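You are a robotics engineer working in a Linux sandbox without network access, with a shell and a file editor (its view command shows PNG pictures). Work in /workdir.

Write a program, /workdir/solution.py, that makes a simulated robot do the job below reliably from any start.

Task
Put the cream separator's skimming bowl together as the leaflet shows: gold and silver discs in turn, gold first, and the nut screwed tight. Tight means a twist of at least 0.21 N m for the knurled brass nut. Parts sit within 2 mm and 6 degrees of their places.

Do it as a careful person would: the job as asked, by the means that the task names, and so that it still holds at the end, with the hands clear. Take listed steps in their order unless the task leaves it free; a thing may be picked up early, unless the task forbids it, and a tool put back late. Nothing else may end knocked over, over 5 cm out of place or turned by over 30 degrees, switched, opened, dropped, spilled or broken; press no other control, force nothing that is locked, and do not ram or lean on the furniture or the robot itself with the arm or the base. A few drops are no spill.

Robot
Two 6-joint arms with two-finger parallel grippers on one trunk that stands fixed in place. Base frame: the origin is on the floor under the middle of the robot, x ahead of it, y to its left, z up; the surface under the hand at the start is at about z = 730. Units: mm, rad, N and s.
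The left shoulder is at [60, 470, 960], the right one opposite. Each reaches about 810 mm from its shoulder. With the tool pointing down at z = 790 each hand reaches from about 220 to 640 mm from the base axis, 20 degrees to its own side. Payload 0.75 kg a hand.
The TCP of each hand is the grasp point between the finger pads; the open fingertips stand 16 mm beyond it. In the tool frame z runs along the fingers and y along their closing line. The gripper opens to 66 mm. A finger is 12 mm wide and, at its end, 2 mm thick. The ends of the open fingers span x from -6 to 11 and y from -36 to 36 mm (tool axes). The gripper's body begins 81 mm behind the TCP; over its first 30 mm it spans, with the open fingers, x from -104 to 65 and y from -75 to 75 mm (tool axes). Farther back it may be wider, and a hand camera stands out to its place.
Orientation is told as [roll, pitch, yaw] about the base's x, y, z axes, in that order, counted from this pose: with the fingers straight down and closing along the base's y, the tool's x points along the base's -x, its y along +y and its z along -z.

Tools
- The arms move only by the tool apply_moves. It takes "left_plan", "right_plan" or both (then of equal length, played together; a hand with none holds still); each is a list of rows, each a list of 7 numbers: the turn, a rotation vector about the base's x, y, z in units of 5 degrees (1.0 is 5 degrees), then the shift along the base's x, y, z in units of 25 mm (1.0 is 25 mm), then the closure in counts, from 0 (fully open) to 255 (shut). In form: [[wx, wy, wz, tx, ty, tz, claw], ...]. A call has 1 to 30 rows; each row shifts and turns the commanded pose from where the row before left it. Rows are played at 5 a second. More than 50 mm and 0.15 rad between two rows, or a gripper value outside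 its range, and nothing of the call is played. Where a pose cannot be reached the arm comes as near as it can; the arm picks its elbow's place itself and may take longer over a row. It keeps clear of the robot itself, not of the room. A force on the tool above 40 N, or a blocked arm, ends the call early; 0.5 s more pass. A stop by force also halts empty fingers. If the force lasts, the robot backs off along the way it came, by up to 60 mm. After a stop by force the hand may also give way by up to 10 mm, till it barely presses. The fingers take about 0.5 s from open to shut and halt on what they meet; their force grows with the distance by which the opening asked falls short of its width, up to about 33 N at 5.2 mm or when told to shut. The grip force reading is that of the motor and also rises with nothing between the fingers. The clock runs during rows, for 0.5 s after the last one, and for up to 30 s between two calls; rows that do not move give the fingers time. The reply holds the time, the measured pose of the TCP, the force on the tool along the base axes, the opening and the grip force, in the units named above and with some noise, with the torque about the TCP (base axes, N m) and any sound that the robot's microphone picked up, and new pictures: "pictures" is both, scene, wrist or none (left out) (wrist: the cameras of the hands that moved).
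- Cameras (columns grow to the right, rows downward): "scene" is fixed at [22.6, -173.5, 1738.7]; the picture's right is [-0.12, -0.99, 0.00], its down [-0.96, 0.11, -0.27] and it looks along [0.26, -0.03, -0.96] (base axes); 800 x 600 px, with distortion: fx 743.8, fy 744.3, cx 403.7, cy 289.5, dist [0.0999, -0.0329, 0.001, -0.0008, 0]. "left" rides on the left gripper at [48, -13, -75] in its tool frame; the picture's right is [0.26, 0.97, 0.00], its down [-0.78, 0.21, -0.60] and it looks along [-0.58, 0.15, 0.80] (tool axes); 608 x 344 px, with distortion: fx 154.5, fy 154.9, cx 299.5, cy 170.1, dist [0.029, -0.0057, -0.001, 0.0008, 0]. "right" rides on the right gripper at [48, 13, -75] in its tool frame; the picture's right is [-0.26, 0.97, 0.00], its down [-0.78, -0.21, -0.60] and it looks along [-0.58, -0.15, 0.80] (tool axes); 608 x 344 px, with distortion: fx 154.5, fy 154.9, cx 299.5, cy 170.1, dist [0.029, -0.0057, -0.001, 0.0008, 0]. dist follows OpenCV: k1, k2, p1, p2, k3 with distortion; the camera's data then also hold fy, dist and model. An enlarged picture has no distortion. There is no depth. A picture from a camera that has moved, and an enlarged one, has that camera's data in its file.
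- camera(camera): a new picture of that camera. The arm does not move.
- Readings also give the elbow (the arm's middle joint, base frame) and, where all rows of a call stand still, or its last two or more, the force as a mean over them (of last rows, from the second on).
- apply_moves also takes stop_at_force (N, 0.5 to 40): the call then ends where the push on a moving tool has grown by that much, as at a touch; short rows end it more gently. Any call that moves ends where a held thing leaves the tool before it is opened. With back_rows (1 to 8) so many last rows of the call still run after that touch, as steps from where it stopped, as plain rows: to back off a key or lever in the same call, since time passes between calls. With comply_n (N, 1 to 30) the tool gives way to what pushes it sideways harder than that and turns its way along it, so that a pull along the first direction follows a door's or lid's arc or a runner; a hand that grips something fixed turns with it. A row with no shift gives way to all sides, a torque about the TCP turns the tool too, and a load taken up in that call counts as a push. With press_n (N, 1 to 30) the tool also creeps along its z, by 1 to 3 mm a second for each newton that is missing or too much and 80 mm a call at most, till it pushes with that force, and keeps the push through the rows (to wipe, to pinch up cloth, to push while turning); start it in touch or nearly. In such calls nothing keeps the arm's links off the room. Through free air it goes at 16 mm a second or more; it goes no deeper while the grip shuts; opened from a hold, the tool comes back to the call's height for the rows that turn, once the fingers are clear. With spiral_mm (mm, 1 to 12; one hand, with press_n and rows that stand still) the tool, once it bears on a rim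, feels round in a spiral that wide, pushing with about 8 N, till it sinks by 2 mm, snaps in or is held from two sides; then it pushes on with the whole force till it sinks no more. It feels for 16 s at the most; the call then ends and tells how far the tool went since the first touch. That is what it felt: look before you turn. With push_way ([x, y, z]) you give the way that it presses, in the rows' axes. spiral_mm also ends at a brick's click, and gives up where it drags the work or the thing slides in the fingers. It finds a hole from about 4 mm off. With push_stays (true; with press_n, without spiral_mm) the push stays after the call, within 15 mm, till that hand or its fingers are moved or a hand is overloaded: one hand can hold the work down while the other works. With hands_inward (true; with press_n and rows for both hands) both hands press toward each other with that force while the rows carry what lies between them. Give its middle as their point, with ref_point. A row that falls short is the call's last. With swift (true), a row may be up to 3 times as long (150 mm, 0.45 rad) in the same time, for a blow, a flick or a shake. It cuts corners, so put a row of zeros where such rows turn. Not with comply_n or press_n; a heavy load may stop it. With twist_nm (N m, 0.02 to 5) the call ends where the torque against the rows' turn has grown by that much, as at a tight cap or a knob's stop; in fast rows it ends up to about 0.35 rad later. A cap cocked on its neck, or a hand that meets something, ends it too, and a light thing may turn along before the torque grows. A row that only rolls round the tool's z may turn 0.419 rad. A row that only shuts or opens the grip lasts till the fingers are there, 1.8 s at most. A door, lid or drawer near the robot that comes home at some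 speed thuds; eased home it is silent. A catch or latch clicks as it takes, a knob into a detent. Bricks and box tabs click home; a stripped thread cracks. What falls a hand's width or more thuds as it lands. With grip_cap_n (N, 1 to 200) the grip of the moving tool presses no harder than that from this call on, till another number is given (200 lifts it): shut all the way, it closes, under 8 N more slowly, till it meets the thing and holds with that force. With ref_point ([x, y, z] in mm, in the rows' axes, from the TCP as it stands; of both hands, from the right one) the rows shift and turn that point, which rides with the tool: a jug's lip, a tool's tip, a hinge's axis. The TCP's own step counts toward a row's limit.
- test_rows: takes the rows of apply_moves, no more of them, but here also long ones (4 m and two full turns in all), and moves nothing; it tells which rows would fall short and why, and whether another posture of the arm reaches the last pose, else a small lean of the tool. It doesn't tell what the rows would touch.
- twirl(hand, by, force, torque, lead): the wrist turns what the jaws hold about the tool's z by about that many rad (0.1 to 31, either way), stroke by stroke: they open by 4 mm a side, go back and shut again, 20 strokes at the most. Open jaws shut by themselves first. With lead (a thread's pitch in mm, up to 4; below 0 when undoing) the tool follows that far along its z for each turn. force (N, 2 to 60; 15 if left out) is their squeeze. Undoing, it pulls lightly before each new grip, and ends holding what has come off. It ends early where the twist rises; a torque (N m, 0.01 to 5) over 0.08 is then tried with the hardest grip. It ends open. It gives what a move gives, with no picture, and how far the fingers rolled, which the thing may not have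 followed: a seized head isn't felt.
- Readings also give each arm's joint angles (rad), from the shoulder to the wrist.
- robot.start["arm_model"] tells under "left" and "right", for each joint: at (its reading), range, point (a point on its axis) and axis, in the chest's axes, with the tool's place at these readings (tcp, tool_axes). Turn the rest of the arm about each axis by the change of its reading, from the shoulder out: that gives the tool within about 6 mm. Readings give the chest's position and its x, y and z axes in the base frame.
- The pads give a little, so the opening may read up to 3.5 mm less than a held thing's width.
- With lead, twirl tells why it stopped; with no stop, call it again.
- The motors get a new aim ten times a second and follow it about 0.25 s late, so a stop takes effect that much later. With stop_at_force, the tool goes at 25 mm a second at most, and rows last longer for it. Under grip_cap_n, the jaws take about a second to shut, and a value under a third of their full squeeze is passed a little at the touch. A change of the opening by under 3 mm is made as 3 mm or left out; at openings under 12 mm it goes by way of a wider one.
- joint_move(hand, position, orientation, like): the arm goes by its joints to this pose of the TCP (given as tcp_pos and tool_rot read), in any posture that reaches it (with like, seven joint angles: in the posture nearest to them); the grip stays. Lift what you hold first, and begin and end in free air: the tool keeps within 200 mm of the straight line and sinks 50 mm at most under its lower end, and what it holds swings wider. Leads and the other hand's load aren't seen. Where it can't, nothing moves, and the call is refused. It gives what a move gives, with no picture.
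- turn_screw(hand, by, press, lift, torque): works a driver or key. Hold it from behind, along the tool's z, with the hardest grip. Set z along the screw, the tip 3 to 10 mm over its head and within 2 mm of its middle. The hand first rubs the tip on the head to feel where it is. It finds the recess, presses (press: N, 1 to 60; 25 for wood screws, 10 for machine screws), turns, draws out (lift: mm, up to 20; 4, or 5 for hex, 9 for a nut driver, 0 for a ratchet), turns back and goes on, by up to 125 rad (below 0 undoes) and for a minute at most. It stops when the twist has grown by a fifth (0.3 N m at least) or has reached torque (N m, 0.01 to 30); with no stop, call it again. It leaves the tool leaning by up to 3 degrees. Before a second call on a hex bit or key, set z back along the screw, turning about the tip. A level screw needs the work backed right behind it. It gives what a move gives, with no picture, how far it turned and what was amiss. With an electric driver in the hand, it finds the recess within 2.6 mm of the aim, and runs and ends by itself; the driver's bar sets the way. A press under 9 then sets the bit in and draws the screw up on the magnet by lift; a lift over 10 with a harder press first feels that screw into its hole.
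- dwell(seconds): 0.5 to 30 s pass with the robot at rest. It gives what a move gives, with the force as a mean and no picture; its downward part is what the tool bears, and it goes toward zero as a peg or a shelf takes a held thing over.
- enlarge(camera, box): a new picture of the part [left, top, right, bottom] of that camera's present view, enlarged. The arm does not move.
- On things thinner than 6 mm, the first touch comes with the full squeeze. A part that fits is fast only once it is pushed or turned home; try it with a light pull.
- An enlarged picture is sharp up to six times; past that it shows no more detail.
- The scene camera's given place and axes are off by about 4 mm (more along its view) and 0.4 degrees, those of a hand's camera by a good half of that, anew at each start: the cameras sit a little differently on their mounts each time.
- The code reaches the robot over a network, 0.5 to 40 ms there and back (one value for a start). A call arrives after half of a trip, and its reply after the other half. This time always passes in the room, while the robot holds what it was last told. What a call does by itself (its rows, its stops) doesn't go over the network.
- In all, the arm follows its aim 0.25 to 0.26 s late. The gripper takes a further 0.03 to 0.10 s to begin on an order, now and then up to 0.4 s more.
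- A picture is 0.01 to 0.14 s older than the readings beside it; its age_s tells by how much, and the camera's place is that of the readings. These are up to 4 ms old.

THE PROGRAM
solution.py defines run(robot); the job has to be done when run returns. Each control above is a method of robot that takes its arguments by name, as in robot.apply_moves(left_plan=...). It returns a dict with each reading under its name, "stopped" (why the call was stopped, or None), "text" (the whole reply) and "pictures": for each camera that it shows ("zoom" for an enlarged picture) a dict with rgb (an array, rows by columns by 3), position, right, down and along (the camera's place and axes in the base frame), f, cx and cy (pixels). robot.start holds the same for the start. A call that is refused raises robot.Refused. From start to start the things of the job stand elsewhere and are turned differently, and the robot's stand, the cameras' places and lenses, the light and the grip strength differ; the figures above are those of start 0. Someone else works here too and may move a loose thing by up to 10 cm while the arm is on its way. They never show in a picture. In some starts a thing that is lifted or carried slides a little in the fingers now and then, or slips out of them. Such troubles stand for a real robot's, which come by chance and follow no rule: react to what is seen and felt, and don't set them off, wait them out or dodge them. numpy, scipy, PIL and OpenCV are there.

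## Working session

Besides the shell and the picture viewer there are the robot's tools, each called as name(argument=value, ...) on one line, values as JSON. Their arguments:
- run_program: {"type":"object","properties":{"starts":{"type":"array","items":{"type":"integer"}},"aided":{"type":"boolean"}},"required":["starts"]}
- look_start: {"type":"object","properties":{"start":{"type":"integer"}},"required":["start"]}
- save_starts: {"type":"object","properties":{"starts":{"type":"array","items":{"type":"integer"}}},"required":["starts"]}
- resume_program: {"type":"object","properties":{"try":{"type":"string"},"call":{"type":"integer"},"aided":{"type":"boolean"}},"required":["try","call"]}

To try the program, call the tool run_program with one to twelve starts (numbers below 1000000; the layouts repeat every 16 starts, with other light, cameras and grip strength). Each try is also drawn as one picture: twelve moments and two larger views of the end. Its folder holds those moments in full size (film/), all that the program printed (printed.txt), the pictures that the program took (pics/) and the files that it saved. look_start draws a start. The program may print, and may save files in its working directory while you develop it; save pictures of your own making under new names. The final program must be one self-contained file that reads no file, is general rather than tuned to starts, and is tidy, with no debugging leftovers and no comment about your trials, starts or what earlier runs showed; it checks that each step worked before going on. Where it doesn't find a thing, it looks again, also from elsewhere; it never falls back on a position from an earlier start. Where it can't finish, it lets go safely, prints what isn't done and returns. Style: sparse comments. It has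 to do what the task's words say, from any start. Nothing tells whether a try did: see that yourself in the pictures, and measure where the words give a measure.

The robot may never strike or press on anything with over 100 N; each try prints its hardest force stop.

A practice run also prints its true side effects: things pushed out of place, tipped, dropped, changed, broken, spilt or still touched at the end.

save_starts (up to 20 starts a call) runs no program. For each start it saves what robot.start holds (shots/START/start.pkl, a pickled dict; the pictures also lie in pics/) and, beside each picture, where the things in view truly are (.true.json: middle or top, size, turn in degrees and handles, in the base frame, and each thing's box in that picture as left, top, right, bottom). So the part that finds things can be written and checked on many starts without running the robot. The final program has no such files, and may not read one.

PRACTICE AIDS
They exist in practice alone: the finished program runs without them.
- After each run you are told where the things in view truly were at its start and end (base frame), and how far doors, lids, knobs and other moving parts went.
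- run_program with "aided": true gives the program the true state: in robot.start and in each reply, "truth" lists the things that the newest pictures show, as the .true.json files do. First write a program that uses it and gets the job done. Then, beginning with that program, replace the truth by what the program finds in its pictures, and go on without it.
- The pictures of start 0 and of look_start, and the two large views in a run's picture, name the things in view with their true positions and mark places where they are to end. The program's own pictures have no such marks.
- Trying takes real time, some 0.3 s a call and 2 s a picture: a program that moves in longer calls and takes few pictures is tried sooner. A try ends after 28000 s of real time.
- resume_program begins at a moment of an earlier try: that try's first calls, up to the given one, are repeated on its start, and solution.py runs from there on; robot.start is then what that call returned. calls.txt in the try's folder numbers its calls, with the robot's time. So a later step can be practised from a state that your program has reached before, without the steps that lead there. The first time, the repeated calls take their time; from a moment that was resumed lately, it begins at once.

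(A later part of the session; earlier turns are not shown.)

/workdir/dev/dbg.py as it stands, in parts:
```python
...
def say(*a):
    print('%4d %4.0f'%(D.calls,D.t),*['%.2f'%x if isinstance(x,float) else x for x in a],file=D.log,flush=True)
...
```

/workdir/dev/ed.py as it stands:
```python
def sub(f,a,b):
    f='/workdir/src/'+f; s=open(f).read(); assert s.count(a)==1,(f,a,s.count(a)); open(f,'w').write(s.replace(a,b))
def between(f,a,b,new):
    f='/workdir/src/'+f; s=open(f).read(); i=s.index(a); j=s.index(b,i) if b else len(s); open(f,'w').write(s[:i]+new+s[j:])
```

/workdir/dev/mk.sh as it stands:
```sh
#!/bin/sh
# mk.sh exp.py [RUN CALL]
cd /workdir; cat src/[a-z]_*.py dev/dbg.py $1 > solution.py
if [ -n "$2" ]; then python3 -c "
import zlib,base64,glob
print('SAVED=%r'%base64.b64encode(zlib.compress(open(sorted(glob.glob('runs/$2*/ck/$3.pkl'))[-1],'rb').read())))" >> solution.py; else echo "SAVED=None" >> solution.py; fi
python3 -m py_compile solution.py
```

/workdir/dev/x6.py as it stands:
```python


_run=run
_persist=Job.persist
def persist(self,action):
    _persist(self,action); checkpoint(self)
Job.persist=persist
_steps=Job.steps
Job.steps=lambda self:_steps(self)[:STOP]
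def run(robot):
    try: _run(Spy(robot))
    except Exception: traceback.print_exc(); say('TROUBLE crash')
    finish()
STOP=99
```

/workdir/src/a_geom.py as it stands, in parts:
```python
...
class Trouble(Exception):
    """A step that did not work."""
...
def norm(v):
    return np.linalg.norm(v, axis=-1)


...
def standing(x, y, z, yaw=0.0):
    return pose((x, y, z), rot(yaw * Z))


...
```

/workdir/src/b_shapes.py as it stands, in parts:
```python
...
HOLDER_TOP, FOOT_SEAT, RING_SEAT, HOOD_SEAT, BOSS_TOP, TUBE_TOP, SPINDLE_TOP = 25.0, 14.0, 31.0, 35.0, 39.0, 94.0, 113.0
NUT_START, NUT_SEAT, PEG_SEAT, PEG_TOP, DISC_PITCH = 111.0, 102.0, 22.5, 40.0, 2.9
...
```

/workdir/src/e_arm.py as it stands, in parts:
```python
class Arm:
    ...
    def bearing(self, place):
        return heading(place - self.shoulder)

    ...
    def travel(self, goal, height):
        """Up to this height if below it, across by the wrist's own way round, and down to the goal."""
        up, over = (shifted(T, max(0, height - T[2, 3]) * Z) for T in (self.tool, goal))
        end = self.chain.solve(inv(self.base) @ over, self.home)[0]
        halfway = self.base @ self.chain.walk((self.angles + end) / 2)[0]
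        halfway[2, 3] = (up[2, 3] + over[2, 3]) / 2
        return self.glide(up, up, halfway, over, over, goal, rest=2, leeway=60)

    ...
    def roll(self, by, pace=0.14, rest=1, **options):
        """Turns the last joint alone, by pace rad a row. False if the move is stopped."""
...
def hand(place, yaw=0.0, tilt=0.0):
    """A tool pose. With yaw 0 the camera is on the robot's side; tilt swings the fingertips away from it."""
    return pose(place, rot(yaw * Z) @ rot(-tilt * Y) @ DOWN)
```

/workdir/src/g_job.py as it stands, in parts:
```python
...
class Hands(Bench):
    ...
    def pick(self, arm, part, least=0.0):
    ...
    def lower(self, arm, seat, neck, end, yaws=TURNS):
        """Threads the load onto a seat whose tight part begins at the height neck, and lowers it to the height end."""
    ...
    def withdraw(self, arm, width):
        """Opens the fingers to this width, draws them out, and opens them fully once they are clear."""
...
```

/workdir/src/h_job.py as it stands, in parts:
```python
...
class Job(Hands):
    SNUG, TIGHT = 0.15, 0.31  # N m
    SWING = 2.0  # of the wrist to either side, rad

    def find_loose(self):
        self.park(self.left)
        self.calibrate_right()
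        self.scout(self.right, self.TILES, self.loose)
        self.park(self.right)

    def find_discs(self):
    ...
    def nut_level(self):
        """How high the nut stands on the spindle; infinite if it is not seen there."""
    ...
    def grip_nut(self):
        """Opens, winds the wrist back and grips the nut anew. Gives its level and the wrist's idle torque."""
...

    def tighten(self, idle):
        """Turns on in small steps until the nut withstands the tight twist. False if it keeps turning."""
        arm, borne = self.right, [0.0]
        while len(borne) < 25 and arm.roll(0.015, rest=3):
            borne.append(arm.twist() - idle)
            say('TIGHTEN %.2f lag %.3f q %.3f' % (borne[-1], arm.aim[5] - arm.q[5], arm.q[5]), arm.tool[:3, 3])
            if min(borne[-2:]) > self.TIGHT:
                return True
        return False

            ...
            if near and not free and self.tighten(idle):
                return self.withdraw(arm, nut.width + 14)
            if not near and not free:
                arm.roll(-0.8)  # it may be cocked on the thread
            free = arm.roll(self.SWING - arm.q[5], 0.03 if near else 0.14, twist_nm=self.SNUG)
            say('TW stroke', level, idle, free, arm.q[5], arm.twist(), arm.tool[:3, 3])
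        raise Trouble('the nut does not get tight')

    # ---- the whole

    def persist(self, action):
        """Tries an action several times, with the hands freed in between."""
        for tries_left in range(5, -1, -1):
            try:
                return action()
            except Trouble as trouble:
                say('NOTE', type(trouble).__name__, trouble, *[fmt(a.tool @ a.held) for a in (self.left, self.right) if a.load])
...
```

```bash
cd /workdir; ls runs | tail -8; grep -h "TIGHTEN\|TW \|MEASURE\|STOP\|NOTE\|TEXT" runs/041*/log.txt | cut -c1-150 | tail -90
```

```text
034_start30
035_start30
036_start30
037_start30
038_start16
039_start29
040_start29
041_start29
 515  741 TW level 0.80 [ -0.1   0.1 111.6] lean [-0.2 -0.3] yaw 0
 521  753 TW stroke 111.60 0.01 True 2.01 0.06 [ -1.2  -0.3 132.3]
 525  761 TW level 0.84 [ -0.1  -0.1 110.3] lean [ 0.1 -0.5] yaw -0
 532  774 TW stroke 110.28 -0.03 True 2.01 0.02 [  0.   -0.3 128.7]
 537  783 TW level 0.81 [ -0.2  -0.3 109.3] lean [-0.3 -0.4] yaw 0
 544  796 TW stroke 109.34 0.04 True 2.00 0.03 [ -1.4   0.6 129. ]
 548  805 TW level 0.79 [ -0.3  -0.2 108.6] lean [-0.1 -0.5] yaw 0
 555  817 TW stroke 108.61 0.03 True 2.00 0.00 [ -0.5   1.  126.3]
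 559  826 TW level 0.78 [ -0.1  -0.2 107.8] lean [-0.1 -0.7] yaw 0
 563  836 TW stroke 107.78 -0.01 True 2.01 0.01 [ -0.6   0.2 126.1]
 567  844 TW level 0.82 [ -0.1  -0.1 106.5] lean [ 0.1 -0.6] yaw -0
 573  856 TW stroke 106.54 -0.01 True 2.01 0.01 [ -0.2  -0.2 124.8]
 577  865 TW level 0.81 [ -0.2  -0.3 105.8] lean [-0.3 -0.4] yaw 0
 582  876 TW stroke 105.77 -0.06 True 2.02 0.03 [ -0.5   0.9 124.1]
 586  884 TW level 0.82 [ -0.2  -0.3 104.3] lean [-0.1 -0.3] yaw 0
 595  918 TW stroke 104.29 0.02 True 2.01 0.02 [ -0.9   0.4 123.2]
 599  927 TW level 0.80 [ -0.   -0.2 104.1] lean [-0.1 -0.7] yaw 0
 609  957   STOP apply_moves stopped in row 12 (right hand): the torque grew by the amount asked; the commanded pose is now the measured one
 609  957   TEXT apply_moves ['stopped in row 12 (right hand): the torque grew by the amount asked; the commanded pose is now the measured one']
 609  957 NOTE astray [0.71, 0.5, 1.54, 0.04, 1.11, 2.03] [0.72, 0.51, 1.55, 0.02, 1.1, 0.99] [ -1.5   0.4 122.9] lean [-1.  -0.8] yaw 166
 609  957 TW stroke 104.06 0.05 False 0.99 -0.03 [ -1.5   0.4 122.9]
 612  964 TW level 0.82 [ -0.2  -0.2 103. ] lean [-0.4 -0.4] yaw 0
 617  969 TIGHTEN 0.13 lag 0.019 q -2.002 [  1.6   0.5 122.3]
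 618  970 TIGHTEN 0.23 lag 0.035 q -2.003 [  1.7   0.5 122.2]
 619  972 TIGHTEN 0.24 lag 0.029 q -1.982 [  1.7   0.4 122.3]
 620  973 TIGHTEN 0.28 lag 0.040 q -1.978 [  1.7   0.4 122.2]
 621  975 TIGHTEN 0.30 lag 0.036 q -1.960 [  1.8   0.2 122.2]
 622  976 TIGHTEN 0.29 lag 0.040 q -1.949 [  1.8  -0.  122.2]
 623  977 TIGHTEN 0.24 lag 0.032 q -1.925 [  2.   -0.3 122.2]
 624  979 TIGHTEN 0.26 lag 0.034 q -1.913 [  2.   -0.4 122.2]
 625  980 TIGHTEN 0.06 lag 0.013 q -1.876 [  2.5  -1.  122.2]
 626  981 TIGHTEN 0.10 lag 0.013 q -1.861 [  2.6  -1.2 122.2]
 627  983 TIGHTEN 0.15 lag 0.021 q -1.855 [  2.7  -1.2 122.1]
 628  984 TIGHTEN 0.11 lag 0.011 q -1.830 [  3.2  -1.5 122. ]
 629  985 TIGHTEN 0.12 lag 0.026 q -1.830 [  3.   -1.6 122. ]
 630  987 TIGHTEN 0.11 lag 0.020 q -1.809 [  3.3  -1.8 122. ]
 631  988 TIGHTEN 0.13 lag 0.029 q -1.803 [  3.3  -1.8 122. ]
 632  989 TIGHTEN 0.11 lag 0.023 q -1.781 [  3.5  -2.5 122. ]
 633  991 TIGHTEN 0.23 lag 0.032 q -1.776 [  3.4  -2.6 121.9]
 634  992 TIGHTEN 0.21 lag 0.031 q -1.759 [  3.5  -2.6 122. ]
 635  994 TIGHTEN 0.22 lag 0.035 q -1.749 [  3.6  -2.7 121.9]
 636  995 TIGHTEN 0.22 lag 0.035 q -1.734 [  3.8  -2.9 122. ]
 637  996 TIGHTEN 0.27 lag 0.036 q -1.719 [  3.9  -3.1 122. ]
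 638  998 TIGHTEN 0.24 lag 0.040 q -1.708 [  3.8  -3.3 121.9]
 639  999 TIGHTEN 0.20 lag 0.034 q -1.687 [  4.   -3.3 122. ]
 640 1000 TIGHTEN 0.27 lag 0.041 q -1.680 [  4.   -3.4 122. ]
 641 1006   STOP apply_moves stopped in row 23 (right hand): the held thing left the tool; the commanded pose is now the measured one
 641 1006   TEXT apply_moves ['stopped in row 23 (right hand): the held thing left the tool; the commanded pose is now the measured one']
 641 1006 NOTE astray [0.72, 0.49, 1.56, 0.02, 1.08, 2.04] [0.7, 0.51, 1.53, 0.02, 1.1, -0.99] [  9.2  -5.3 128.8] lean [-0.8 -1.5] yaw -82
 641 1006 TW stroke 103.03 -0.02 False -0.99 0.01 [  9.2  -5.3 128.8]
 646 1011 TW level 0.77 [  0.1  -0.2 103.2] lean [-0.3 -0.7] yaw 0
 653 1019 TIGHTEN 0.02 lag 0.011 q -1.994 [ -0.3  -0.3 121.1]
 654 1020 TIGHTEN 0.08 lag 0.012 q -1.981 [ -0.3  -0.1 121.1]
 655 1022 TIGHTEN 0.12 lag 0.026 q -1.979 [ -0.2  -0.1 121.1]
 656 1023 TIGHTEN 0.30 lag 0.036 q -1.974 [ -0.2   0.  121.1]
 657 1024 TIGHTEN 0.33 lag 0.036 q -1.959 [ -0.2   0.  121.2]
 658 1026 TIGHTEN 0.32 lag 0.045 q -1.953 [ -0.1   0.  121.1]
 668 1044 TW level 0.79 [ -0.3  -0.1 103. ] lean [-0.1 -0.6] yaw 0
 702 1069 MEASURE [29.0] 0.005:0.23[29.0] 0.018:0.30[29.0] 0.042:0.31[29.0] 0.061:0.32[29.0] 0.094:0.29[29.0] 0.116:0.23[28.0] 0.170:0.12[29.0](3) 0.1
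```

```bash
cd /workdir; grep -n "nut\|NUT" src/[a-g]_*.py | cut -c1-220
```

```text
src/a_geom.py:1:"""Assembles the skimming bowl: foot, ring, feed tube, nine discs, top cone, hood and nut.
src/b_shapes.py:85:NUT_START, NUT_SEAT, PEG_SEAT, PEG_TOP, DISC_PITCH = 111.0, 102.0, 22.5, 40.0, 2.9
src/b_shapes.py:101:NUT = Shape([(14.8, 0), (14.8, 12.5), (14.1, 14)], [(14.8, 0.5), (14.1, 14), (6.2, 14)])
src/f_bench.py:55:        self.nut = Part('nut', NUT, (0, 0, 7.5), (0, 0, 12), 30, 33)
src/f_bench.py:56:        self.loose = [self.foot, self.ring, self.tube, self.cone, self.hood, self.nut]
```

```bash
cd /workdir; for r in runs/030_start* runs/025_start2 runs/041*; do echo $r $(grep -h "GRIP" $r/log.txt | awk '{print $NF}' | sort -n | tail -1) $(grep -h "GRIP nut" $r/log.txt | tail -1 | cut -c10-); done; sed -n 1,56p src/f_bench.py | cut -c1-200; grep -h MEASURE runs/041*/log.txt
```

```text
runs/030_start16 33.30
runs/030_start17 33.30 GRIP nut 28.90 22.20
runs/030_start18 30.40 GRIP nut 28.20 23.50
runs/030_start24 30.60 GRIP nut 28.40 23.50
runs/030_start25 33.30 GRIP nut 28.90 22.40
runs/030_start27 33.20 GRIP nut 29.10 22.70
runs/030_start28 32.30 GRIP nut 28.20 24.80
runs/030_start29 25.20 GRIP nut 29.00 24.90
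runs/030_start30 31.80
runs/030_start31 33.30 GRIP nut 28.40 22.90
runs/025_start2 32.90 GRIP nut 28.60 22.20
runs/041_start29 25.40 GRIP nut 29.00 25.40
# ---------------------------------------------------------------- the bench

DISCS = (['gold disc', 'silver disc'] * 5)[:9]
DISC_TILTS = np.array([0, 10, 18, 25, 32, 38]) * DEG


class Part:
    """A loose part. Its point `grip` is held at the tool's point `pinch`; `rests` are the ways it may lie."""

    def __init__(self, name, shape, grip=(0, 0, 0), pinch=(0, 0, 0), width=0.0, squeeze=0.0, rests=([np.eye(4)],)):
        self.name, self.shape, self.width, self.squeeze, self.rests = name, shape, width, squeeze, rests
        self.grip, self.pinch = np.array(grip, float), np.array(pinch, float)
        self.group, self.height = alone(shape), shape.points[:, 2].max()
        self.mouth = {DISC: 14, CONE: 14, HOOD: 55}.get(shape, 0)
        self.W = self.origin = self.last = None  # its pose, where it was taken from, and the place where it went missing
        self.aloft = False  # whether it may have got onto the stack

    def lose(self, place):
        self.W, self.last = None, place

    def fits(self, width):
        """Whether fingers at this opening can be holding the part."""
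        return max(1.5, self.width - 5) < width < self.width + 2.5

    def holds(self, least=0.0):
        """(cost, tool pose in the part's frame) for each way to hold it; a disc with at least this tilt."""
        if self.shape is RING:
            return [(0, pose(self.grip * [1, side, 1], rot(-side * 15 * DEG * X) @ DOWN) @ pose(-self.pinch)) for side in (1, -1)]
        tilts = DISC_TILTS[DISC_TILTS >= least] if self.shape is DISC else np.array([0, 10, -10, 20, -20, 28, -28]) * DEG
        return [(abs(tilt) * (2 if self.shape is DISC else 8), hand(self.grip, 0, tilt) @ pose(-self.pinch)) for tilt in tilts]


def tipped(pivot, height, rise=0.0, pitch=0.052):
    """Poses of a thing that leans any way by up to 30 degrees, with its point `pivot` at about this height."""
    turns = grid(*[np.arange(-0.52, 0.53, pitch)] * 2, 0)
    return [pose((height + rise * norm(turn)) * Z, rot(turn)) @ pose(-pivot * Z) for turn in turns if norm(turn) < 0.53]


class Bench:
    """What stands where, in the frame of the holder, and the ways for the hands among it."""
    # Balls round the gripper in the tool frame: x, y, z, radius. The fingers' y counts from their opening.
    BODY = np.array([(0, 60, -97, 26), (0, -60, -97, 26), (0, 25, -105, 36), (0, -25, -105, 36), (50, 13, -88, 30),
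                     (50, -13, -88, 30), (60, 29, -72, 15), (60, -29, -72, 15), (66, 0, -72, 15), (-55, 0, -115, 36),
                     (-92, 0, -115, 50), (0, 0, -160, 48), (0, 0, -220, 48)], float)
    FINGERS = np.array([(3.5, 1, 12, 4), (3, 4, 2, 8), (2, 8, -12, 11), (3, 14, -42, 20), (3, 18, -68, 20)], float)
    HIGH = 165.0

    def __init__(self, robot):
        self.right, self.left = Arm(robot, 'right'), Arm(robot, 'left')
        self.foot = Part('foot', FOOT, (0, 0, 50), (3, 0, 8), 11.6, 33, ([np.eye(4)], [pose(8 * Z)], tipped(15, 14, 7)))
        self.ring = Part('ring', RING, (0, 31.7, 2), (3.5, 0, 13.5), 4.2, 12, ([pose(12 * Z)], [np.eye(4)]))
        self.tube = Part('feed tube', TUBE, (0, 0, 36), (3, 0, 8), 19.8, 25)
        self.cone = Part('top cone', CONE, (0, 0, 20.5), (3, 0, 11.5), 26, 9)
        self.hood = Part('hood', HOOD, (0, 0, 60), (3, 0, 11.5), 36, 33)
        self.nut = Part('nut', NUT, (0, 0, 7.5), (0, 0, 12), 30, 33)
        self.loose = [self.foot, self.ring, self.tube, self.cone, self.hood, self.nut]
 702 1069 MEASURE [29.0] 0.005:0.23[29.0] 0.018:0.30[29.0] 0.042:0.31[29.0] 0.061:0.32[29.0] 0.094:0.29[29.0] 0.116:0.23[28.0] 0.170:0.12[29.0](3) 0.194:0.09[29.0](4) 0.214:0.14[29.0](4) 0.233:0.17[28.0](4) 0.261:0.17[28.0](4) 0.283:0.20[28.0](5) 0.299:0.28[28.0](5) 0.326:0.25[28.0](6) 0.342:0.29[28.0](6) 0.369:0.28[28.0](6)
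```

```bash
cd /workdir; cat > /tmp/e1.py <<'EOF'
import sys; sys.path.insert(0,'dev')
from ed import *
sub('h_job.py', "    SNUG, TIGHT = 0.15, 0.31  # N m\n", "    SNUG, TIGHT, FIRM = 0.15, 0.245, 0.29  # N m; tight is 0.21 and a margin for the reading\n")
between('h_job.py', "    def tighten(self, idle):", "    # ---- the whole", '''    def stroke(self, pace, idle):
        """Turns the nut as far as the wrist goes, at pace rad a row. False if it gets snug before."""
        arm = self.right
        for by in np.diff(np.r_[np.arange(arm.q[5], self.SWING - 0.05, 28.9 * pace), self.SWING]):
            if not arm.roll(by, pace, twist_nm=self.SNUG) or arm.twist() - idle > 0.11:
                return False
        return True

    def tighten(self, idle):
        """Turns on in small steps until the twist is firm or the fingers begin to slip. Gives the greatest twist."""
        arm, start, twists, most = self.right, self.right.tool, [0.0], 0.0
        while len(twists) < 25 and arm.roll(0.015, rest=3):
            twists.append(arm.twist() - idle)
            most = max(most, np.mean(twists[-2:]))
            say('TIGHTEN %.2f lag %.3f q %.3f' % (twists[-1], arm.aim[5] - arm.q[5], arm.q[5]), arm.tool[:3, 3])
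            if most > self.FIRM or twists[-1] < most - 0.12 or norm((arm.tool - start)[:2, 3]) > 1.5:
                break
        return most

    def screw_nut(self):
        arm, nut, free, idles = self.right, self.nut, True, []
        if nut.aloft:
            arm.travel(hand((*self.stack.W[:2, 3], self.HIGH - 15), arm.bearing(self.stack.W[:3, 3])), self.HIGH - 15)
        if not nut.aloft or self.nut_level() > SPINDLE_TOP:
            self.pick(arm, nut)
            self.lower(arm, self.stack, SPINDLE_TOP + 1, NUT_START - 2)
            nut.W, nut.aloft, arm.load = standing(*self.stack.W[:2, 3], NUT_START), True, None
            free = arm.roll(2.7 - arm.q[5], twist_nm=self.SNUG)
        for _ in range(24):
            level, idle = self.grip_nut()
            idles.append(idle)
            near = level < NUT_SEAT + 2.7
            if near and not free:
                twist = self.tighten(np.mean(idles))
                say('TW tighten', twist, np.mean(idles))
                if twist > self.TIGHT:
                    return self.withdraw(arm, nut.width + 14)
                if twist > self.SNUG:
                    continue
            elif not free:
                arm.roll(-0.8)  # it may be cocked on the thread
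            free = self.stroke(0.03 if near else 0.14, np.mean(idles))
            say('TW stroke', level, idle, free, arm.q[5], arm.twist(), arm.tool[:3, 3])
        raise Trouble('the nut does not get tight')

''')
EOF
python3 /tmp/e1.py; cat dev/ed.py; grep -n "# ---- the whole" -B3 -A3 src/h_job.py; cat dev/s.sh; python3 - <<'EOF'
import numpy as np
for q in (-2.0,-2.8,-1.64,1.99):
  for pace in (0.03,0.14):
    d=np.diff(np.r_[np.arange(q,1.95,28.9*pace),2.0]); print(q,pace,d.round(2),[int(abs(b)/pace)+1 for b in d])
EOF
```

```text
def sub(f,a,b):
    f='/workdir/src/'+f; s=open(f).read(); assert s.count(a)==1,(f,a,s.count(a)); open(f,'w').write(s.replace(a,b))
def between(f,a,b,new):
    f='/workdir/src/'+f; s=open(f).read(); i=s.index(a); j=s.index(b,i) if b else len(s); open(f,'w').write(s[:i]+new+s[j:])
268-            say('TW stroke', level, idle, free, arm.q[5], arm.twist(), arm.tool[:3, 3])
269-        raise Trouble('the nut does not get tight')
270-
271:    # ---- the whole
272-
273-    def persist(self, action):
274-        """Tries an action several times, with the hands freed in between."""
#!/bin/sh
# s.sh RUN : events only
for d in /workdir/runs/$1*; do echo "== ${d##*/} $(tail -1 $d/log.txt | cut -c1-10)"; tail -4 $d/printed.txt | grep -v "The bowl is" | cut -c1-200; awk '/SCOUT/{n++; if(n>2)print substr($0,1,110); next} /TROUBLE|STOP|TEXT|NOTE/{if($0!~/twirl/)print} /END/{if($4>4)print} /SEATED/{s=$0; if (match(s,/[0-9.]+ 0\.[0-9]+ \[/)){split(substr(s,RSTART,RLENGTH),a," "); if(a[2]<0.6) print}}' $d/log.txt | sed 's/lean //; s/yaw //; s/  */ /g; s/\[ /[/g' | cut -c1-${2:-130} | head -${3:-14}; done
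-2.0 0.03 [0.87 0.87 0.87 0.87 0.53] [29, 29, 29, 29, 18]
-2.0 0.14 [4.] [29]
-2.8 0.03 [0.87 0.87 0.87 0.87 0.87 0.46] [29, 29, 29, 29, 29, 16]
-2.8 0.14 [4.05 0.75] [29, 6]
-1.64 0.03 [0.87 0.87 0.87 0.87 0.17] [29, 29, 29, 29, 6]
-1.64 0.14 [3.64] [26]
1.99 0.03 [] []
1.99 0.14 [] []
```

```bash
cd /workdir; dev/mk.sh dev/x6.py; tail -c 300 solution.py
```

```text
ob.persist
def persist(self,action):
    _persist(self,action); checkpoint(self)
Job.persist=persist
_steps=Job.steps
Job.steps=lambda self:_steps(self)[:STOP]
def run(robot):
    try: _run(Spy(robot))
    except Exception: traceback.print_exc(); say('TROUBLE crash')
    finish()
STOP=99
SAVED=None
```

run_program(starts=[35,36,37,38,39,42,32,46])

```text
start 35: the program ran to its end; ended at 4535 s after 1019 calls; force stops 0; side effects: none; picture: runs/042_start35/film.png
truly, at the start (base frame, mm): bowl foot with spindle middle [403.0, -426.0, 779.0], turned -156.0 degrees; red sealing ring middle [362.0, -268.0, 744.0], turned -114.0 degrees; feed tube middle [558.0, -488.0, 757.0], turned -34.0 degrees; gold cone disc middle [354.0, 83.0, 760.0], turned -88.0 degrees; silver cone disc middle [271.0, -8.0, 760.0], turned -88.0 degrees; gold cone disc middle [264.0, 166.0, 760.0], turned -88.0 degrees; silver cone disc middle [441.0, 86.0, 760.0], turned -88.0 degrees; gold cone disc middle [358.0, -4.0, 760.0], turned -88.0 degrees; silver cone disc middle [351.0, 170.0, 760.0], turned -88.0 degrees; gold cone disc middle [445.0, -1.0, 760.0], turned -88.0 degrees; silver cone disc middle [268.0, 79.0, 760.0], turned -88.0 degrees; gold cone disc middle [438.0, 173.0, 760.0], turned -88.0 degrees; white top cone middle [320.0, -156.0, 743.0], turned 132.0 degrees; bowl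 hood middle [244.0, -302.0, 763.0], turned -99.0 degrees; knurled brass nut middle [469.0, -558.0, 737.0], turned -174.0 degrees; pegged draining board middle [354.0, 83.0, 750.0], turned -88.0 degrees
truly, at the end (base frame, mm): bowl foot with spindle middle [405.0, -160.0, 793.0], turned -90.0 degrees; red sealing ring middle [405.0, -160.0, 763.0], turned -134.0 degrees; feed tube middle [406.0, -159.0, 796.0], turned -3.0 degrees; gold cone disc middle [406.0, -160.0, 784.0], turned -104.0 degrees; silver cone disc middle [405.0, -160.0, 782.0], turned -101.0 degrees; gold cone disc middle [354.0, 81.0, 760.0], turned -87.0 degrees; silver cone disc middle [478.0, -78.0, 737.0], turned 15.0 degrees; gold cone disc middle [406.0, -159.0, 779.0], turned -102.0 degrees; silver cone disc middle [405.0, -159.0, 793.0], turned -118.0 degrees; gold cone disc middle [406.0, -160.0, 790.0], turned -88.0 degrees; silver cone disc middle [406.0, -159.0, 787.0], turned -133.0 degrees; gold cone disc middle [406.0, -159.0, 796.0], turned -133.0 degrees; white top cone middle [320.0, -156.0, 743.0], turned 132.0 degrees; bowl hood middle [244.0, -302.0, 763.0], turned -99.0 degrees; knurled brass nut middle [469.0, -558.0, 737.0], turned -174.0 degrees; short end board middle [405.0, 395.0, 769.0], turned -90.0 degrees
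Stopped because no silver disc is within reach. Not done: silver disc 4, gold disc 5, top cone, hood, nut.

start 36: the program ran to its end; ended at 956 s after 617 calls; force stops 0; side effects: none; picture: runs/042_start36/film.png
truly, at the start (base frame, mm): bowl foot with spindle middle [449.0, -223.0, 778.0], turned -101.0 degrees; red sealing ring middle [337.0, -289.0, 744.0], turned -83.0 degrees; feed tube middle [449.0, -462.0, 757.0], turned -107.0 degrees; gold cone disc middle [365.0, 27.0, 760.0], turned -88.0 degrees; silver cone disc middle [280.0, -62.0, 760.0], turned -88.0 degrees; gold cone disc middle [276.0, 112.0, 760.0], turned -88.0 degrees; silver cone disc middle [452.0, 30.0, 760.0], turned -88.0 degrees; gold cone disc middle [367.0, -60.0, 760.0], turned -88.0 degrees; silver cone disc middle [363.0, 114.0, 760.0], turned -88.0 degrees; gold cone disc middle [454.0, -57.0, 760.0], turned -88.0 degrees; silver cone disc middle [278.0, 25.0, 760.0], turned -88.0 degrees; gold cone disc middle [450.0, 117.0, 760.0], turned -88.0 degrees; white top cone middle [272.0, -168.0, 743.0], turned -118.0 degrees; bowl hood middle [271.0, -446.0, 763.0], turned 9.0 degrees; knurled brass nut middle [274.0, -566.0, 737.0], turned 13.0 degrees; pegged draining board middle [365.0, 27.0, 750.0], turned -88.0 degrees
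truly, at the end (base frame, mm): bowl foot with spindle middle [405.0, -160.0, 793.0], turned -91.0 degrees; red sealing ring middle [404.0, -160.0, 763.0], turned -122.0 degrees; gold cone disc middle [405.0, -160.0, 779.0], turned -106.0 degrees; silver cone disc middle [406.0, -161.0, 788.0], turned -106.0 degrees; gold cone disc middle [405.0, -160.0, 785.0], turned -122.0 degrees; silver cone disc middle [405.0, -161.0, 799.0], turned -92.0 degrees; gold cone disc middle [406.0, -161.0, 790.0], turned -106.0 degrees; silver cone disc middle [406.0, -161.0, 793.0], turned -106.0 degrees; gold cone disc middle [405.0, -161.0, 796.0], turned -92.0 degrees; silver cone disc middle [405.0, -160.0, 782.0], turned -106.0 degrees; gold cone disc middle [405.0, -160.0, 802.0], turned -125.0 degrees; bowl hood middle [404.0, -160.0, 798.0], turned 51.0 degrees; knurled brass nut middle [405.0, -160.0, 839.0], turned 81.0 degrees; short end board middle [405.0, 395.0, 769.0], turned -90.0 degrees; short end board middle [405.0, 335.0, 769.0], turned -90.0 degrees; carved flower block middle [290.0, 365.0, 741.0], turned -90.0 degrees
The bowl is assembled and the nut is tight.

start 37: the program ran to its end; ended at 1030 s after 634 calls; force stops 0; side effects: none; picture: runs/042_start37/film.png
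truly, at the start (base frame, mm): bowl foot with spindle middle [333.0, -202.0, 779.0], turned 132.0 degrees; red sealing ring middle [391.0, -376.0, 744.0], turned -95.0 degrees; feed tube middle [593.0, -542.0, 757.0], turned -2.0 degrees; gold cone disc middle [428.0, 13.0, 760.0], turned -92.0 degrees; silver cone disc middle [338.0, -71.0, 760.0], turned -92.0 degrees; gold cone disc middle [345.0, 103.0, 760.0], turned -92.0 degrees; silver cone disc middle [515.0, 10.0, 760.0], turned -92.0 degrees; gold cone disc middle [425.0, -74.0, 760.0], turned -92.0 degrees; silver cone disc middle [432.0, 100.0, 760.0], turned -92.0 degrees; gold cone disc middle [512.0, -77.0, 760.0], turned -92.0 degrees; silver cone disc middle [342.0, 16.0, 760.0], turned -92.0 degrees; gold cone disc middle [519.0, 97.0, 760.0], turned -92.0 degrees; white top cone middle [281.0, -335.0, 743.0], turned -120.0 degrees; bowl hood middle [317.0, -516.0, 763.0], turned 164.0 degrees; knurled brass nut middle [341.0, -600.0, 737.0], turned -99.0 degrees; pegged draining board middle [428.0, 13.0, 750.0], turned -92.0 degrees
truly, at the end (base frame, mm): bowl foot with spindle middle [455.0, -210.0, 793.0], turned 88.0 degrees; red sealing ring middle [455.0, -210.0, 763.0], turned -136.0 degrees; gold cone disc middle [455.0, -210.0, 779.0], turned -124.0 degrees; silver cone disc middle [455.0, -210.0, 787.0], turned -125.0 degrees; gold cone disc middle [455.0, -209.0, 785.0], turned -124.0 degrees; silver cone disc middle [455.0, -209.0, 799.0], turned -109.0 degrees; gold cone disc middle [455.0, -210.0, 790.0], turned -108.0 degrees; silver cone disc middle [455.0, -209.0, 793.0], turned -123.0 degrees; gold cone disc middle [455.0, -210.0, 796.0], turned -112.0 degrees; silver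 cone disc middle [456.0, -210.0, 782.0], turned -124.0 degrees; gold cone disc middle [456.0, -209.0, 802.0], turned -140.0 degrees; white top cone middle [455.0, -210.0, 811.0], turned -121.0 degrees; bowl hood middle [455.0, -210.0, 798.0], turned -152.0 degrees; knurled brass nut middle [455.0, -210.0, 839.0], turned -47.0 degrees; short end board middle [455.0, 345.0, 769.0], turned -90.0 degrees; pegged seal rest middle [391.0, -376.0, 739.0], turned -95.0 degrees
The bowl is assembled and the nut is tight.

start 38: the program ran to its end; ended at 1149 s after 729 calls; force stops 0; side effects: none; picture: runs/042_start38/film.png
truly, at the start (base frame, mm): bowl foot with spindle middle [324.0, -176.0, 779.0], turned -73.0 degrees; red sealing ring middle [308.0, -313.0, 744.0], turned -89.0 degrees; feed tube middle [360.0, -506.0, 757.0], turned -146.0 degrees; gold cone disc middle [346.0, 86.0, 760.0], turned -91.0 degrees; silver cone disc middle [258.0, 1.0, 760.0], turned -91.0 degrees; gold cone disc middle [260.0, 175.0, 760.0], turned -91.0 degrees; silver cone disc middle [433.0, 85.0, 760.0], turned -91.0 degrees; gold cone disc middle [345.0, -1.0, 760.0], turned -91.0 degrees; silver cone disc middle [347.0, 173.0, 760.0], turned -91.0 degrees; gold cone disc middle [432.0, -2.0, 760.0], turned -91.0 degrees; silver cone disc middle [259.0, 88.0, 760.0], turned -91.0 degrees; gold cone disc middle [434.0, 172.0, 760.0], turned -91.0 degrees; white top cone middle [399.0, -406.0, 743.0], turned 94.0 degrees; bowl hood middle [585.0, -493.0, 763.0], turned 97.0 degrees; knurled brass nut middle [326.0, -423.0, 737.0], turned -136.0 degrees; pegged draining board middle [346.0, 86.0, 750.0], turned -91.0 degrees
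truly, at the end (base frame, mm): bowl foot with spindle middle [405.0, -160.0, 793.0], turned -91.0 degrees; red sealing ring middle [405.0, -160.0, 763.0], turned -125.0 degrees; gold cone disc middle [405.0, -160.0, 784.0], turned -110.0 degrees; silver cone disc middle [406.0, -160.0, 782.0], turned -111.0 degrees; gold cone disc middle [406.0, -160.0, 802.0], turned -117.0 degrees; silver cone disc middle [406.0, -160.0, 799.0], turned -127.0 degrees; gold cone disc middle [406.0, -160.0, 779.0], turned -111.0 degrees; silver cone disc middle [406.0, -160.0, 793.0], turned -126.0 degrees; gold cone disc middle [406.0, -160.0, 790.0], turned -94.0 degrees; silver cone disc middle [405.0, -160.0, 787.0], turned -127.0 degrees; gold cone disc middle [405.0, -160.0, 796.0], turned -142.0 degrees; white top cone middle [406.0, -160.0, 811.0], turned 118.0 degrees; bowl hood middle [405.0, -160.0, 798.0], turned 139.0 degrees; knurled brass nut middle [405.0, -160.0, 839.0], turned -116.0 degrees; short end board middle [405.0, 395.0, 769.0], turned -90.0 degrees; short end board middle [405.0, 335.0, 769.0], turned -90.0 degrees
The bowl is assembled and the nut is tight.

start 39: the program ran to its end; ended at 853 s after 593 calls; force stops 0; side effects: none; picture: runs/042_start39/film.png
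truly, at the start (base frame, mm): bowl foot with spindle middle [453.0, -421.0, 779.0], turned 76.0 degrees; red sealing ring middle [288.0, -257.0, 744.0], turned -82.0 degrees; feed tube middle [254.0, -97.0, 757.0], turned 171.0 degrees; gold cone disc middle [347.0, 84.0, 760.0], turned -86.0 degrees; silver cone disc middle [266.0, -8.0, 760.0], turned -86.0 degrees; gold cone disc middle [255.0, 166.0, 760.0], turned -86.0 degrees; silver cone disc middle [434.0, 90.0, 760.0], turned -86.0 degrees; gold cone disc middle [353.0, -3.0, 760.0], turned -86.0 degrees; silver cone disc middle [342.0, 171.0, 760.0], turned -86.0 degrees; gold cone disc middle [440.0, 3.0, 760.0], turned -86.0 degrees; silver cone disc middle [261.0, 79.0, 760.0], turned -86.0 degrees; gold cone disc middle [429.0, 177.0, 760.0], turned -86.0 degrees; white top cone middle [283.0, -387.0, 743.0], turned -124.0 degrees; bowl hood middle [303.0, -504.0, 763.0], turned -161.0 degrees; knurled brass nut middle [584.0, -417.0, 737.0], turned 54.0 degrees; pegged draining board middle [347.0, 84.0, 750.0], turned -86.0 degrees
truly, at the end (base frame, mm): bowl foot with spindle middle [405.0, -160.0, 793.0], turned 90.0 degrees; red sealing ring middle [405.0, -160.0, 763.0], turned -137.0 degrees; feed tube middle [404.0, -159.0, 796.0], turned 156.0 degrees; gold cone disc middle [404.0, -160.0, 785.0], turned -101.0 degrees; silver cone disc middle [404.0, -159.0, 788.0], turned -102.0 degrees; gold cone disc middle [404.0, -159.0, 796.0], turned -101.0 degrees; silver cone disc middle [405.0, -159.0, 799.0], turned -133.0 degrees; gold cone disc middle [404.0, -159.0, 779.0], turned -101.0 degrees; silver cone disc middle [404.0, -160.0, 793.0], turned -118.0 degrees; gold cone disc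 middle [404.0, -160.0, 791.0], turned -87.0 degrees; silver cone disc middle [404.0, -159.0, 782.0], turned -117.0 degrees; gold cone disc middle [404.0, -160.0, 802.0], turned -103.0 degrees; bowl hood middle [405.0, -160.0, 798.0], turned -100.0 degrees; knurled brass nut middle [584.0, -417.0, 737.0], turned 54.0 degrees; short end board middle [405.0, 395.0, 769.0], turned -90.0 degrees; short end board middle [405.0, 335.0, 769.0], turned -90.0 degrees
Stopped because the right hand finds no way there. Not done: nut.

start 42: the program ran to its end; ended at 1122 s after 720 calls; force stops 0; side effects: none; picture: runs/042_start42/film.png
truly, at the start (base frame, mm): bowl foot with spindle middle [553.0, -266.0, 787.0], turned -113.0 degrees; red sealing ring middle [409.0, -286.0, 744.0], turned -114.0 degrees; feed tube middle [570.0, -428.0, 757.0], turned 3.0 degrees; gold cone disc middle [465.0, 87.0, 760.0], turned -98.0 degrees; silver cone disc middle [368.0, 12.0, 760.0], turned -98.0 degrees; gold cone disc middle [391.0, 185.0, 760.0], turned -98.0 degrees; silver cone disc middle [552.0, 75.0, 760.0], turned -98.0 degrees; gold cone disc middle [454.0, 1.0, 760.0], turned -98.0 degrees; silver cone disc middle [477.0, 173.0, 760.0], turned -98.0 degrees; gold cone disc middle [540.0, -11.0, 760.0], turned -98.0 degrees; silver cone disc middle [379.0, 98.0, 760.0], turned -98.0 degrees; gold cone disc middle [563.0, 162.0, 760.0], turned -98.0 degrees; white top cone middle [395.0, -116.0, 743.0], turned -29.0 degrees; bowl hood middle [483.0, -502.0, 763.0], turned -104.0 degrees; knurled brass nut middle [362.0, -410.0, 737.0], turned 177.0 degrees; pegged seal rest middle [409.0, -286.0, 739.0], turned -114.0 degrees
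truly, at the end (base frame, mm): bowl foot with spindle middle [505.0, -160.0, 793.0], turned -92.0 degrees; red sealing ring middle [506.0, -160.0, 763.0], turned -125.0 degrees; feed tube middle [505.0, -160.0, 796.0], turned 61.0 degrees; gold cone disc middle [505.0, -159.0, 791.0], turned -145.0 degrees; silver cone disc middle [506.0, -160.0, 782.0], turned -130.0 degrees; gold cone disc middle [505.0, -159.0, 802.0], turned -115.0 degrees; silver cone disc middle [506.0, -160.0, 799.0], turned -145.0 degrees; gold cone disc middle [505.0, -160.0, 779.0], turned -113.0 degrees; silver cone disc middle [505.0, -160.0, 793.0], turned -140.0 degrees; gold cone disc middle [505.0, -160.0, 785.0], turned -115.0 degrees; silver cone disc middle [506.0, -160.0, 788.0], turned -131.0 degrees; gold cone disc middle [506.0, -160.0, 796.0], turned -145.0 degrees; white top cone middle [505.0, -159.0, 811.0], turned -47.0 degrees; bowl hood middle [506.0, -160.0, 798.0], turned -77.0 degrees; knurled brass nut middle [505.0, -160.0, 839.0], turned -174.0 degrees; carved flower block middle [390.0, 365.0, 741.0], turned -90.0 degrees
The bowl is assembled and the nut is tight.

start 32: the program ran to its end; ended at 1002 s after 634 calls; force stops 0; side effects: none; picture: runs/042_start32/film.png
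truly, at the start (base frame, mm): bowl foot with spindle middle [239.0, -201.0, 779.0], turned -111.0 degrees; red sealing ring middle [357.0, -277.0, 744.0], turned -52.0 degrees; feed tube middle [569.0, -455.0, 757.0], turned -35.0 degrees; gold cone disc middle [363.0, 22.0, 760.0], turned -95.0 degrees; silver cone disc middle [269.0, -57.0, 760.0], turned -95.0 degrees; gold cone disc middle [283.0, 116.0, 760.0], turned -95.0 degrees; silver cone disc middle [449.0, 15.0, 760.0], turned -95.0 degrees; gold cone disc middle [356.0, -64.0, 760.0], turned -95.0 degrees; silver cone disc middle [370.0, 109.0, 760.0], turned -95.0 degrees; gold cone disc middle [442.0, -72.0, 760.0], turned -95.0 degrees; silver cone disc middle [276.0, 29.0, 760.0], turned -95.0 degrees; gold cone disc middle [456.0, 102.0, 760.0], turned -95.0 degrees; white top cone middle [275.0, -384.0, 743.0], turned -110.0 degrees; bowl hood middle [410.0, -541.0, 763.0], turned -90.0 degrees; knurled brass nut middle [336.0, -497.0, 737.0], turned 161.0 degrees; pegged draining board middle [363.0, 22.0, 750.0], turned -95.0 degrees
truly, at the end (base frame, mm): bowl foot with spindle middle [405.0, -160.0, 793.0], turned -91.0 degrees; red sealing ring middle [405.0, -160.0, 763.0], turned 31.0 degrees; gold cone disc middle [406.0, -161.0, 779.0], turned -113.0 degrees; silver cone disc middle [405.0, -160.0, 787.0], turned -112.0 degrees; gold cone disc middle [405.0, -160.0, 790.0], turned -127.0 degrees; silver cone disc middle [406.0, -160.0, 793.0], turned -99.0 degrees; gold cone disc middle [406.0, -160.0, 785.0], turned -113.0 degrees; silver cone disc middle [405.0, -160.0, 799.0], turned -113.0 degrees; gold cone disc middle [405.0, -160.0, 796.0], turned -113.0 degrees; silver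 cone disc middle [405.0, -160.0, 782.0], turned -118.0 degrees; gold cone disc middle [406.0, -160.0, 802.0], turned -126.0 degrees; bowl hood middle [405.0, -160.0, 798.0], turned -33.0 degrees; knurled brass nut middle [405.0, -160.0, 839.0], turned -161.0 degrees; short end board middle [405.0, 395.0, 769.0], turned -90.0 degrees; short end board middle [405.0, 335.0, 769.0], turned -90.0 degrees; carved flower block middle [290.0, 365.0, 741.0], turned -90.0 degrees
The bowl is assembled and the nut is tight.

start 46: the program ran to its end; ended at 1087 s after 693 calls; force stops 0; side effects: none; picture: runs/042_start46/film.png
truly, at the start (base frame, mm): bowl foot with spindle middle [494.0, -324.0, 787.0], turned -67.0 degrees; red sealing ring middle [385.0, -338.0, 744.0], turned -88.0 degrees; feed tube middle [526.0, -190.0, 757.0], turned -157.0 degrees; gold cone disc middle [416.0, 25.0, 760.0], turned -81.0 degrees; silver cone disc middle [344.0, -74.0, 760.0], turned -81.0 degrees; gold cone disc middle [317.0, 98.0, 760.0], turned -81.0 degrees; silver cone disc middle [502.0, 39.0, 760.0], turned -81.0 degrees; gold cone disc middle [430.0, -60.0, 760.0], turned -81.0 degrees; silver cone disc middle [403.0, 111.0, 760.0], turned -81.0 degrees; gold cone disc middle [516.0, -47.0, 760.0], turned -81.0 degrees; silver cone disc middle [330.0, 12.0, 760.0], turned -81.0 degrees; gold cone disc middle [489.0, 125.0, 760.0], turned -81.0 degrees; white top cone middle [296.0, -353.0, 743.0], turned -12.0 degrees; bowl hood middle [325.0, -456.0, 763.0], turned -60.0 degrees; knurled brass nut middle [527.0, -514.0, 737.0], turned -119.0 degrees; pegged seal rest middle [385.0, -338.0, 739.0], turned -88.0 degrees
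truly, at the end (base frame, mm): bowl foot with spindle middle [455.0, -210.0, 793.0], turned -91.0 degrees; red sealing ring middle [455.0, -210.0, 763.0], turned -137.0 degrees; gold cone disc middle [455.0, -210.0, 779.0], turned -107.0 degrees; silver cone disc middle [455.0, -211.0, 787.0], turned -110.0 degrees; gold cone disc middle [455.0, -210.0, 785.0], turned -111.0 degrees; silver cone disc middle [456.0, -210.0, 799.0], turned -113.0 degrees; gold cone disc middle [455.0, -211.0, 790.0], turned -97.0 degrees; silver cone disc middle [456.0, -210.0, 793.0], turned -126.0 degrees; gold cone disc middle [456.0, -211.0, 802.0], turned -97.0 degrees; silver cone disc middle [456.0, -210.0, 782.0], turned -111.0 degrees; gold cone disc middle [456.0, -210.0, 796.0], turned -131.0 degrees; white top cone middle [455.0, -211.0, 811.0], turned -12.0 degrees; bowl hood middle [455.0, -210.0, 798.0], turned -31.0 degrees; knurled brass nut middle [455.0, -210.0, 839.0], turned -95.0 degrees; short end board middle [455.0, 345.0, 769.0], turned -90.0 degrees; carved flower block middle [340.0, 315.0, 741.0], turned -90.0 degrees
The bowl is assembled and the nut is tight.
```

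```bash
cd /workdir; dev/s.sh 042 140 12 | grep -v "astray\|the torque grew"; grep -H "TW tighten" runs/042*/log.txt | cut -c9-; grep -c CLING runs/042*/log.txt | tr '\n' ' '; grep -h CLING runs/042*/log.txt | awk '{print $4}' | tr '\n' ' '
```

```text
== 042_start32  630  993 
 425 626 END 4.28 gold disc [0.5 0.8 73.4] [0.3 -0.3] 45 [-0.9, -1.2, 11.6]
== 042_start35 1017 4533 
Stopped because no silver disc is within reach. Not done: silver disc 4, gold disc 5, top cone, hood, nut.
 409 649 STOP apply_moves stopped in row 14 (right hand): the held thing left the tool; the commanded pose is now the measured one
 409 649 TEXT apply_moves ['stopped in row 14 (right hand): the held thing left the tool; the commanded pose is now the measured one']
 409 649 NOTE Trouble the silver disc slips out of the fingers [1.5 3.2 154.8] [0.2 -0.3] 45
 417 661 NOTE not seated silver disc 0.78 [0.1 -0.4 55.1] [0. -0.7] -0 False
 419 665 SCOUT right 1
 419 665 NOTE Trouble the silver disc is not where it was
 434 749 SCOUT left 6 gold [-139 240 23 0] 0.94; gold [-52 243 23 0] 0.91; silv [-135 153 23 0
 455 871 SCOUT right 10
 522 1019 SCOUT left 6 gold [-53 243 22 1] 0.92;
 541 1133 SCOUT right 9
 554 1220 SCOUT left 6 gold [-52 243 22 0] 0.91;
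 573 1340 SCOUT right 9
== 042_start36  614  948 
 73 176 NOTE held up foot 5.61 [0.2 0.3 24.6] [0.2 -0.3] 90 [-3.9, -3.9, 17.0]
 478 688 END 13.69 hood [2.3 2.5 48.7] [0.6 -0.8] 45 [-6.9, -5.7, 22.8]
== 042_start37  630 1021 
== 042_start38  726 1141 
 79 223 NOTE held up foot 6.09 [0.9 0.6 25.1] [-0. -0.3] 90 [-4.1, -4.5, 12.4]
 578 847 SCOUT right 1 nut [-157 -259 0 0] 0.80;
== 042_start39  590  847 
Stopped because the right hand finds no way there. Not done: nut.
 54 177 SCOUT right 1 foot [7 -221 -1 0] 0.89;
 76 219 NOTE moved in the fingers [2.6 0. 63.9] [-0.2 -0.3] 120
 86 230 NOTE held up foot 5.49 [1.2 0.8 24.5] [0.2 -0.1] 89 [-2.1, -2.7, 13.0]
 580 837 NOTE NoWay the right hand finds no way there
 582 840 NOTE NoWay the right hand finds no way there
 584 841 NOTE NoWay the right hand finds no way there
 586 843 NOTE NoWay the right hand finds no way there
 588 845 NOTE NoWay the right hand finds no way there
 590 847 NOTE NoWay the right hand finds no way there
== 042_start42  717 1114 
== 042_start46  690 1079 
_start32/log.txt: 626  989 TW tighten 0.30 0.02
_start36/log.txt: 610  943 TW tighten 0.31 -0.00
_start37/log.txt: 626 1017 TW tighten 0.31 0.01
_start38/log.txt: 722 1136 TW tighten 0.29 0.01
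_start42/log.txt: 713 1109 TW tighten 0.29 0.02
_start46/log.txt: 668 1054 TW tighten 0.21 -0.00
_start46/log.txt: 686 1075 TW tighten 0.27 0.00
runs/042_start32/log.txt:1 runs/042_start35/log.txt:1 runs/042_start36/log.txt:1 runs/042_start37/log.txt:1 runs/042_start38/log.txt:1 runs/042_start39/log.txt:1 runs/042_start42/log.txt:1 runs/042_start46/log.txt:1 0.23 0.24 0.25 0.25 0.18 0.23 0.25 0.26 
```

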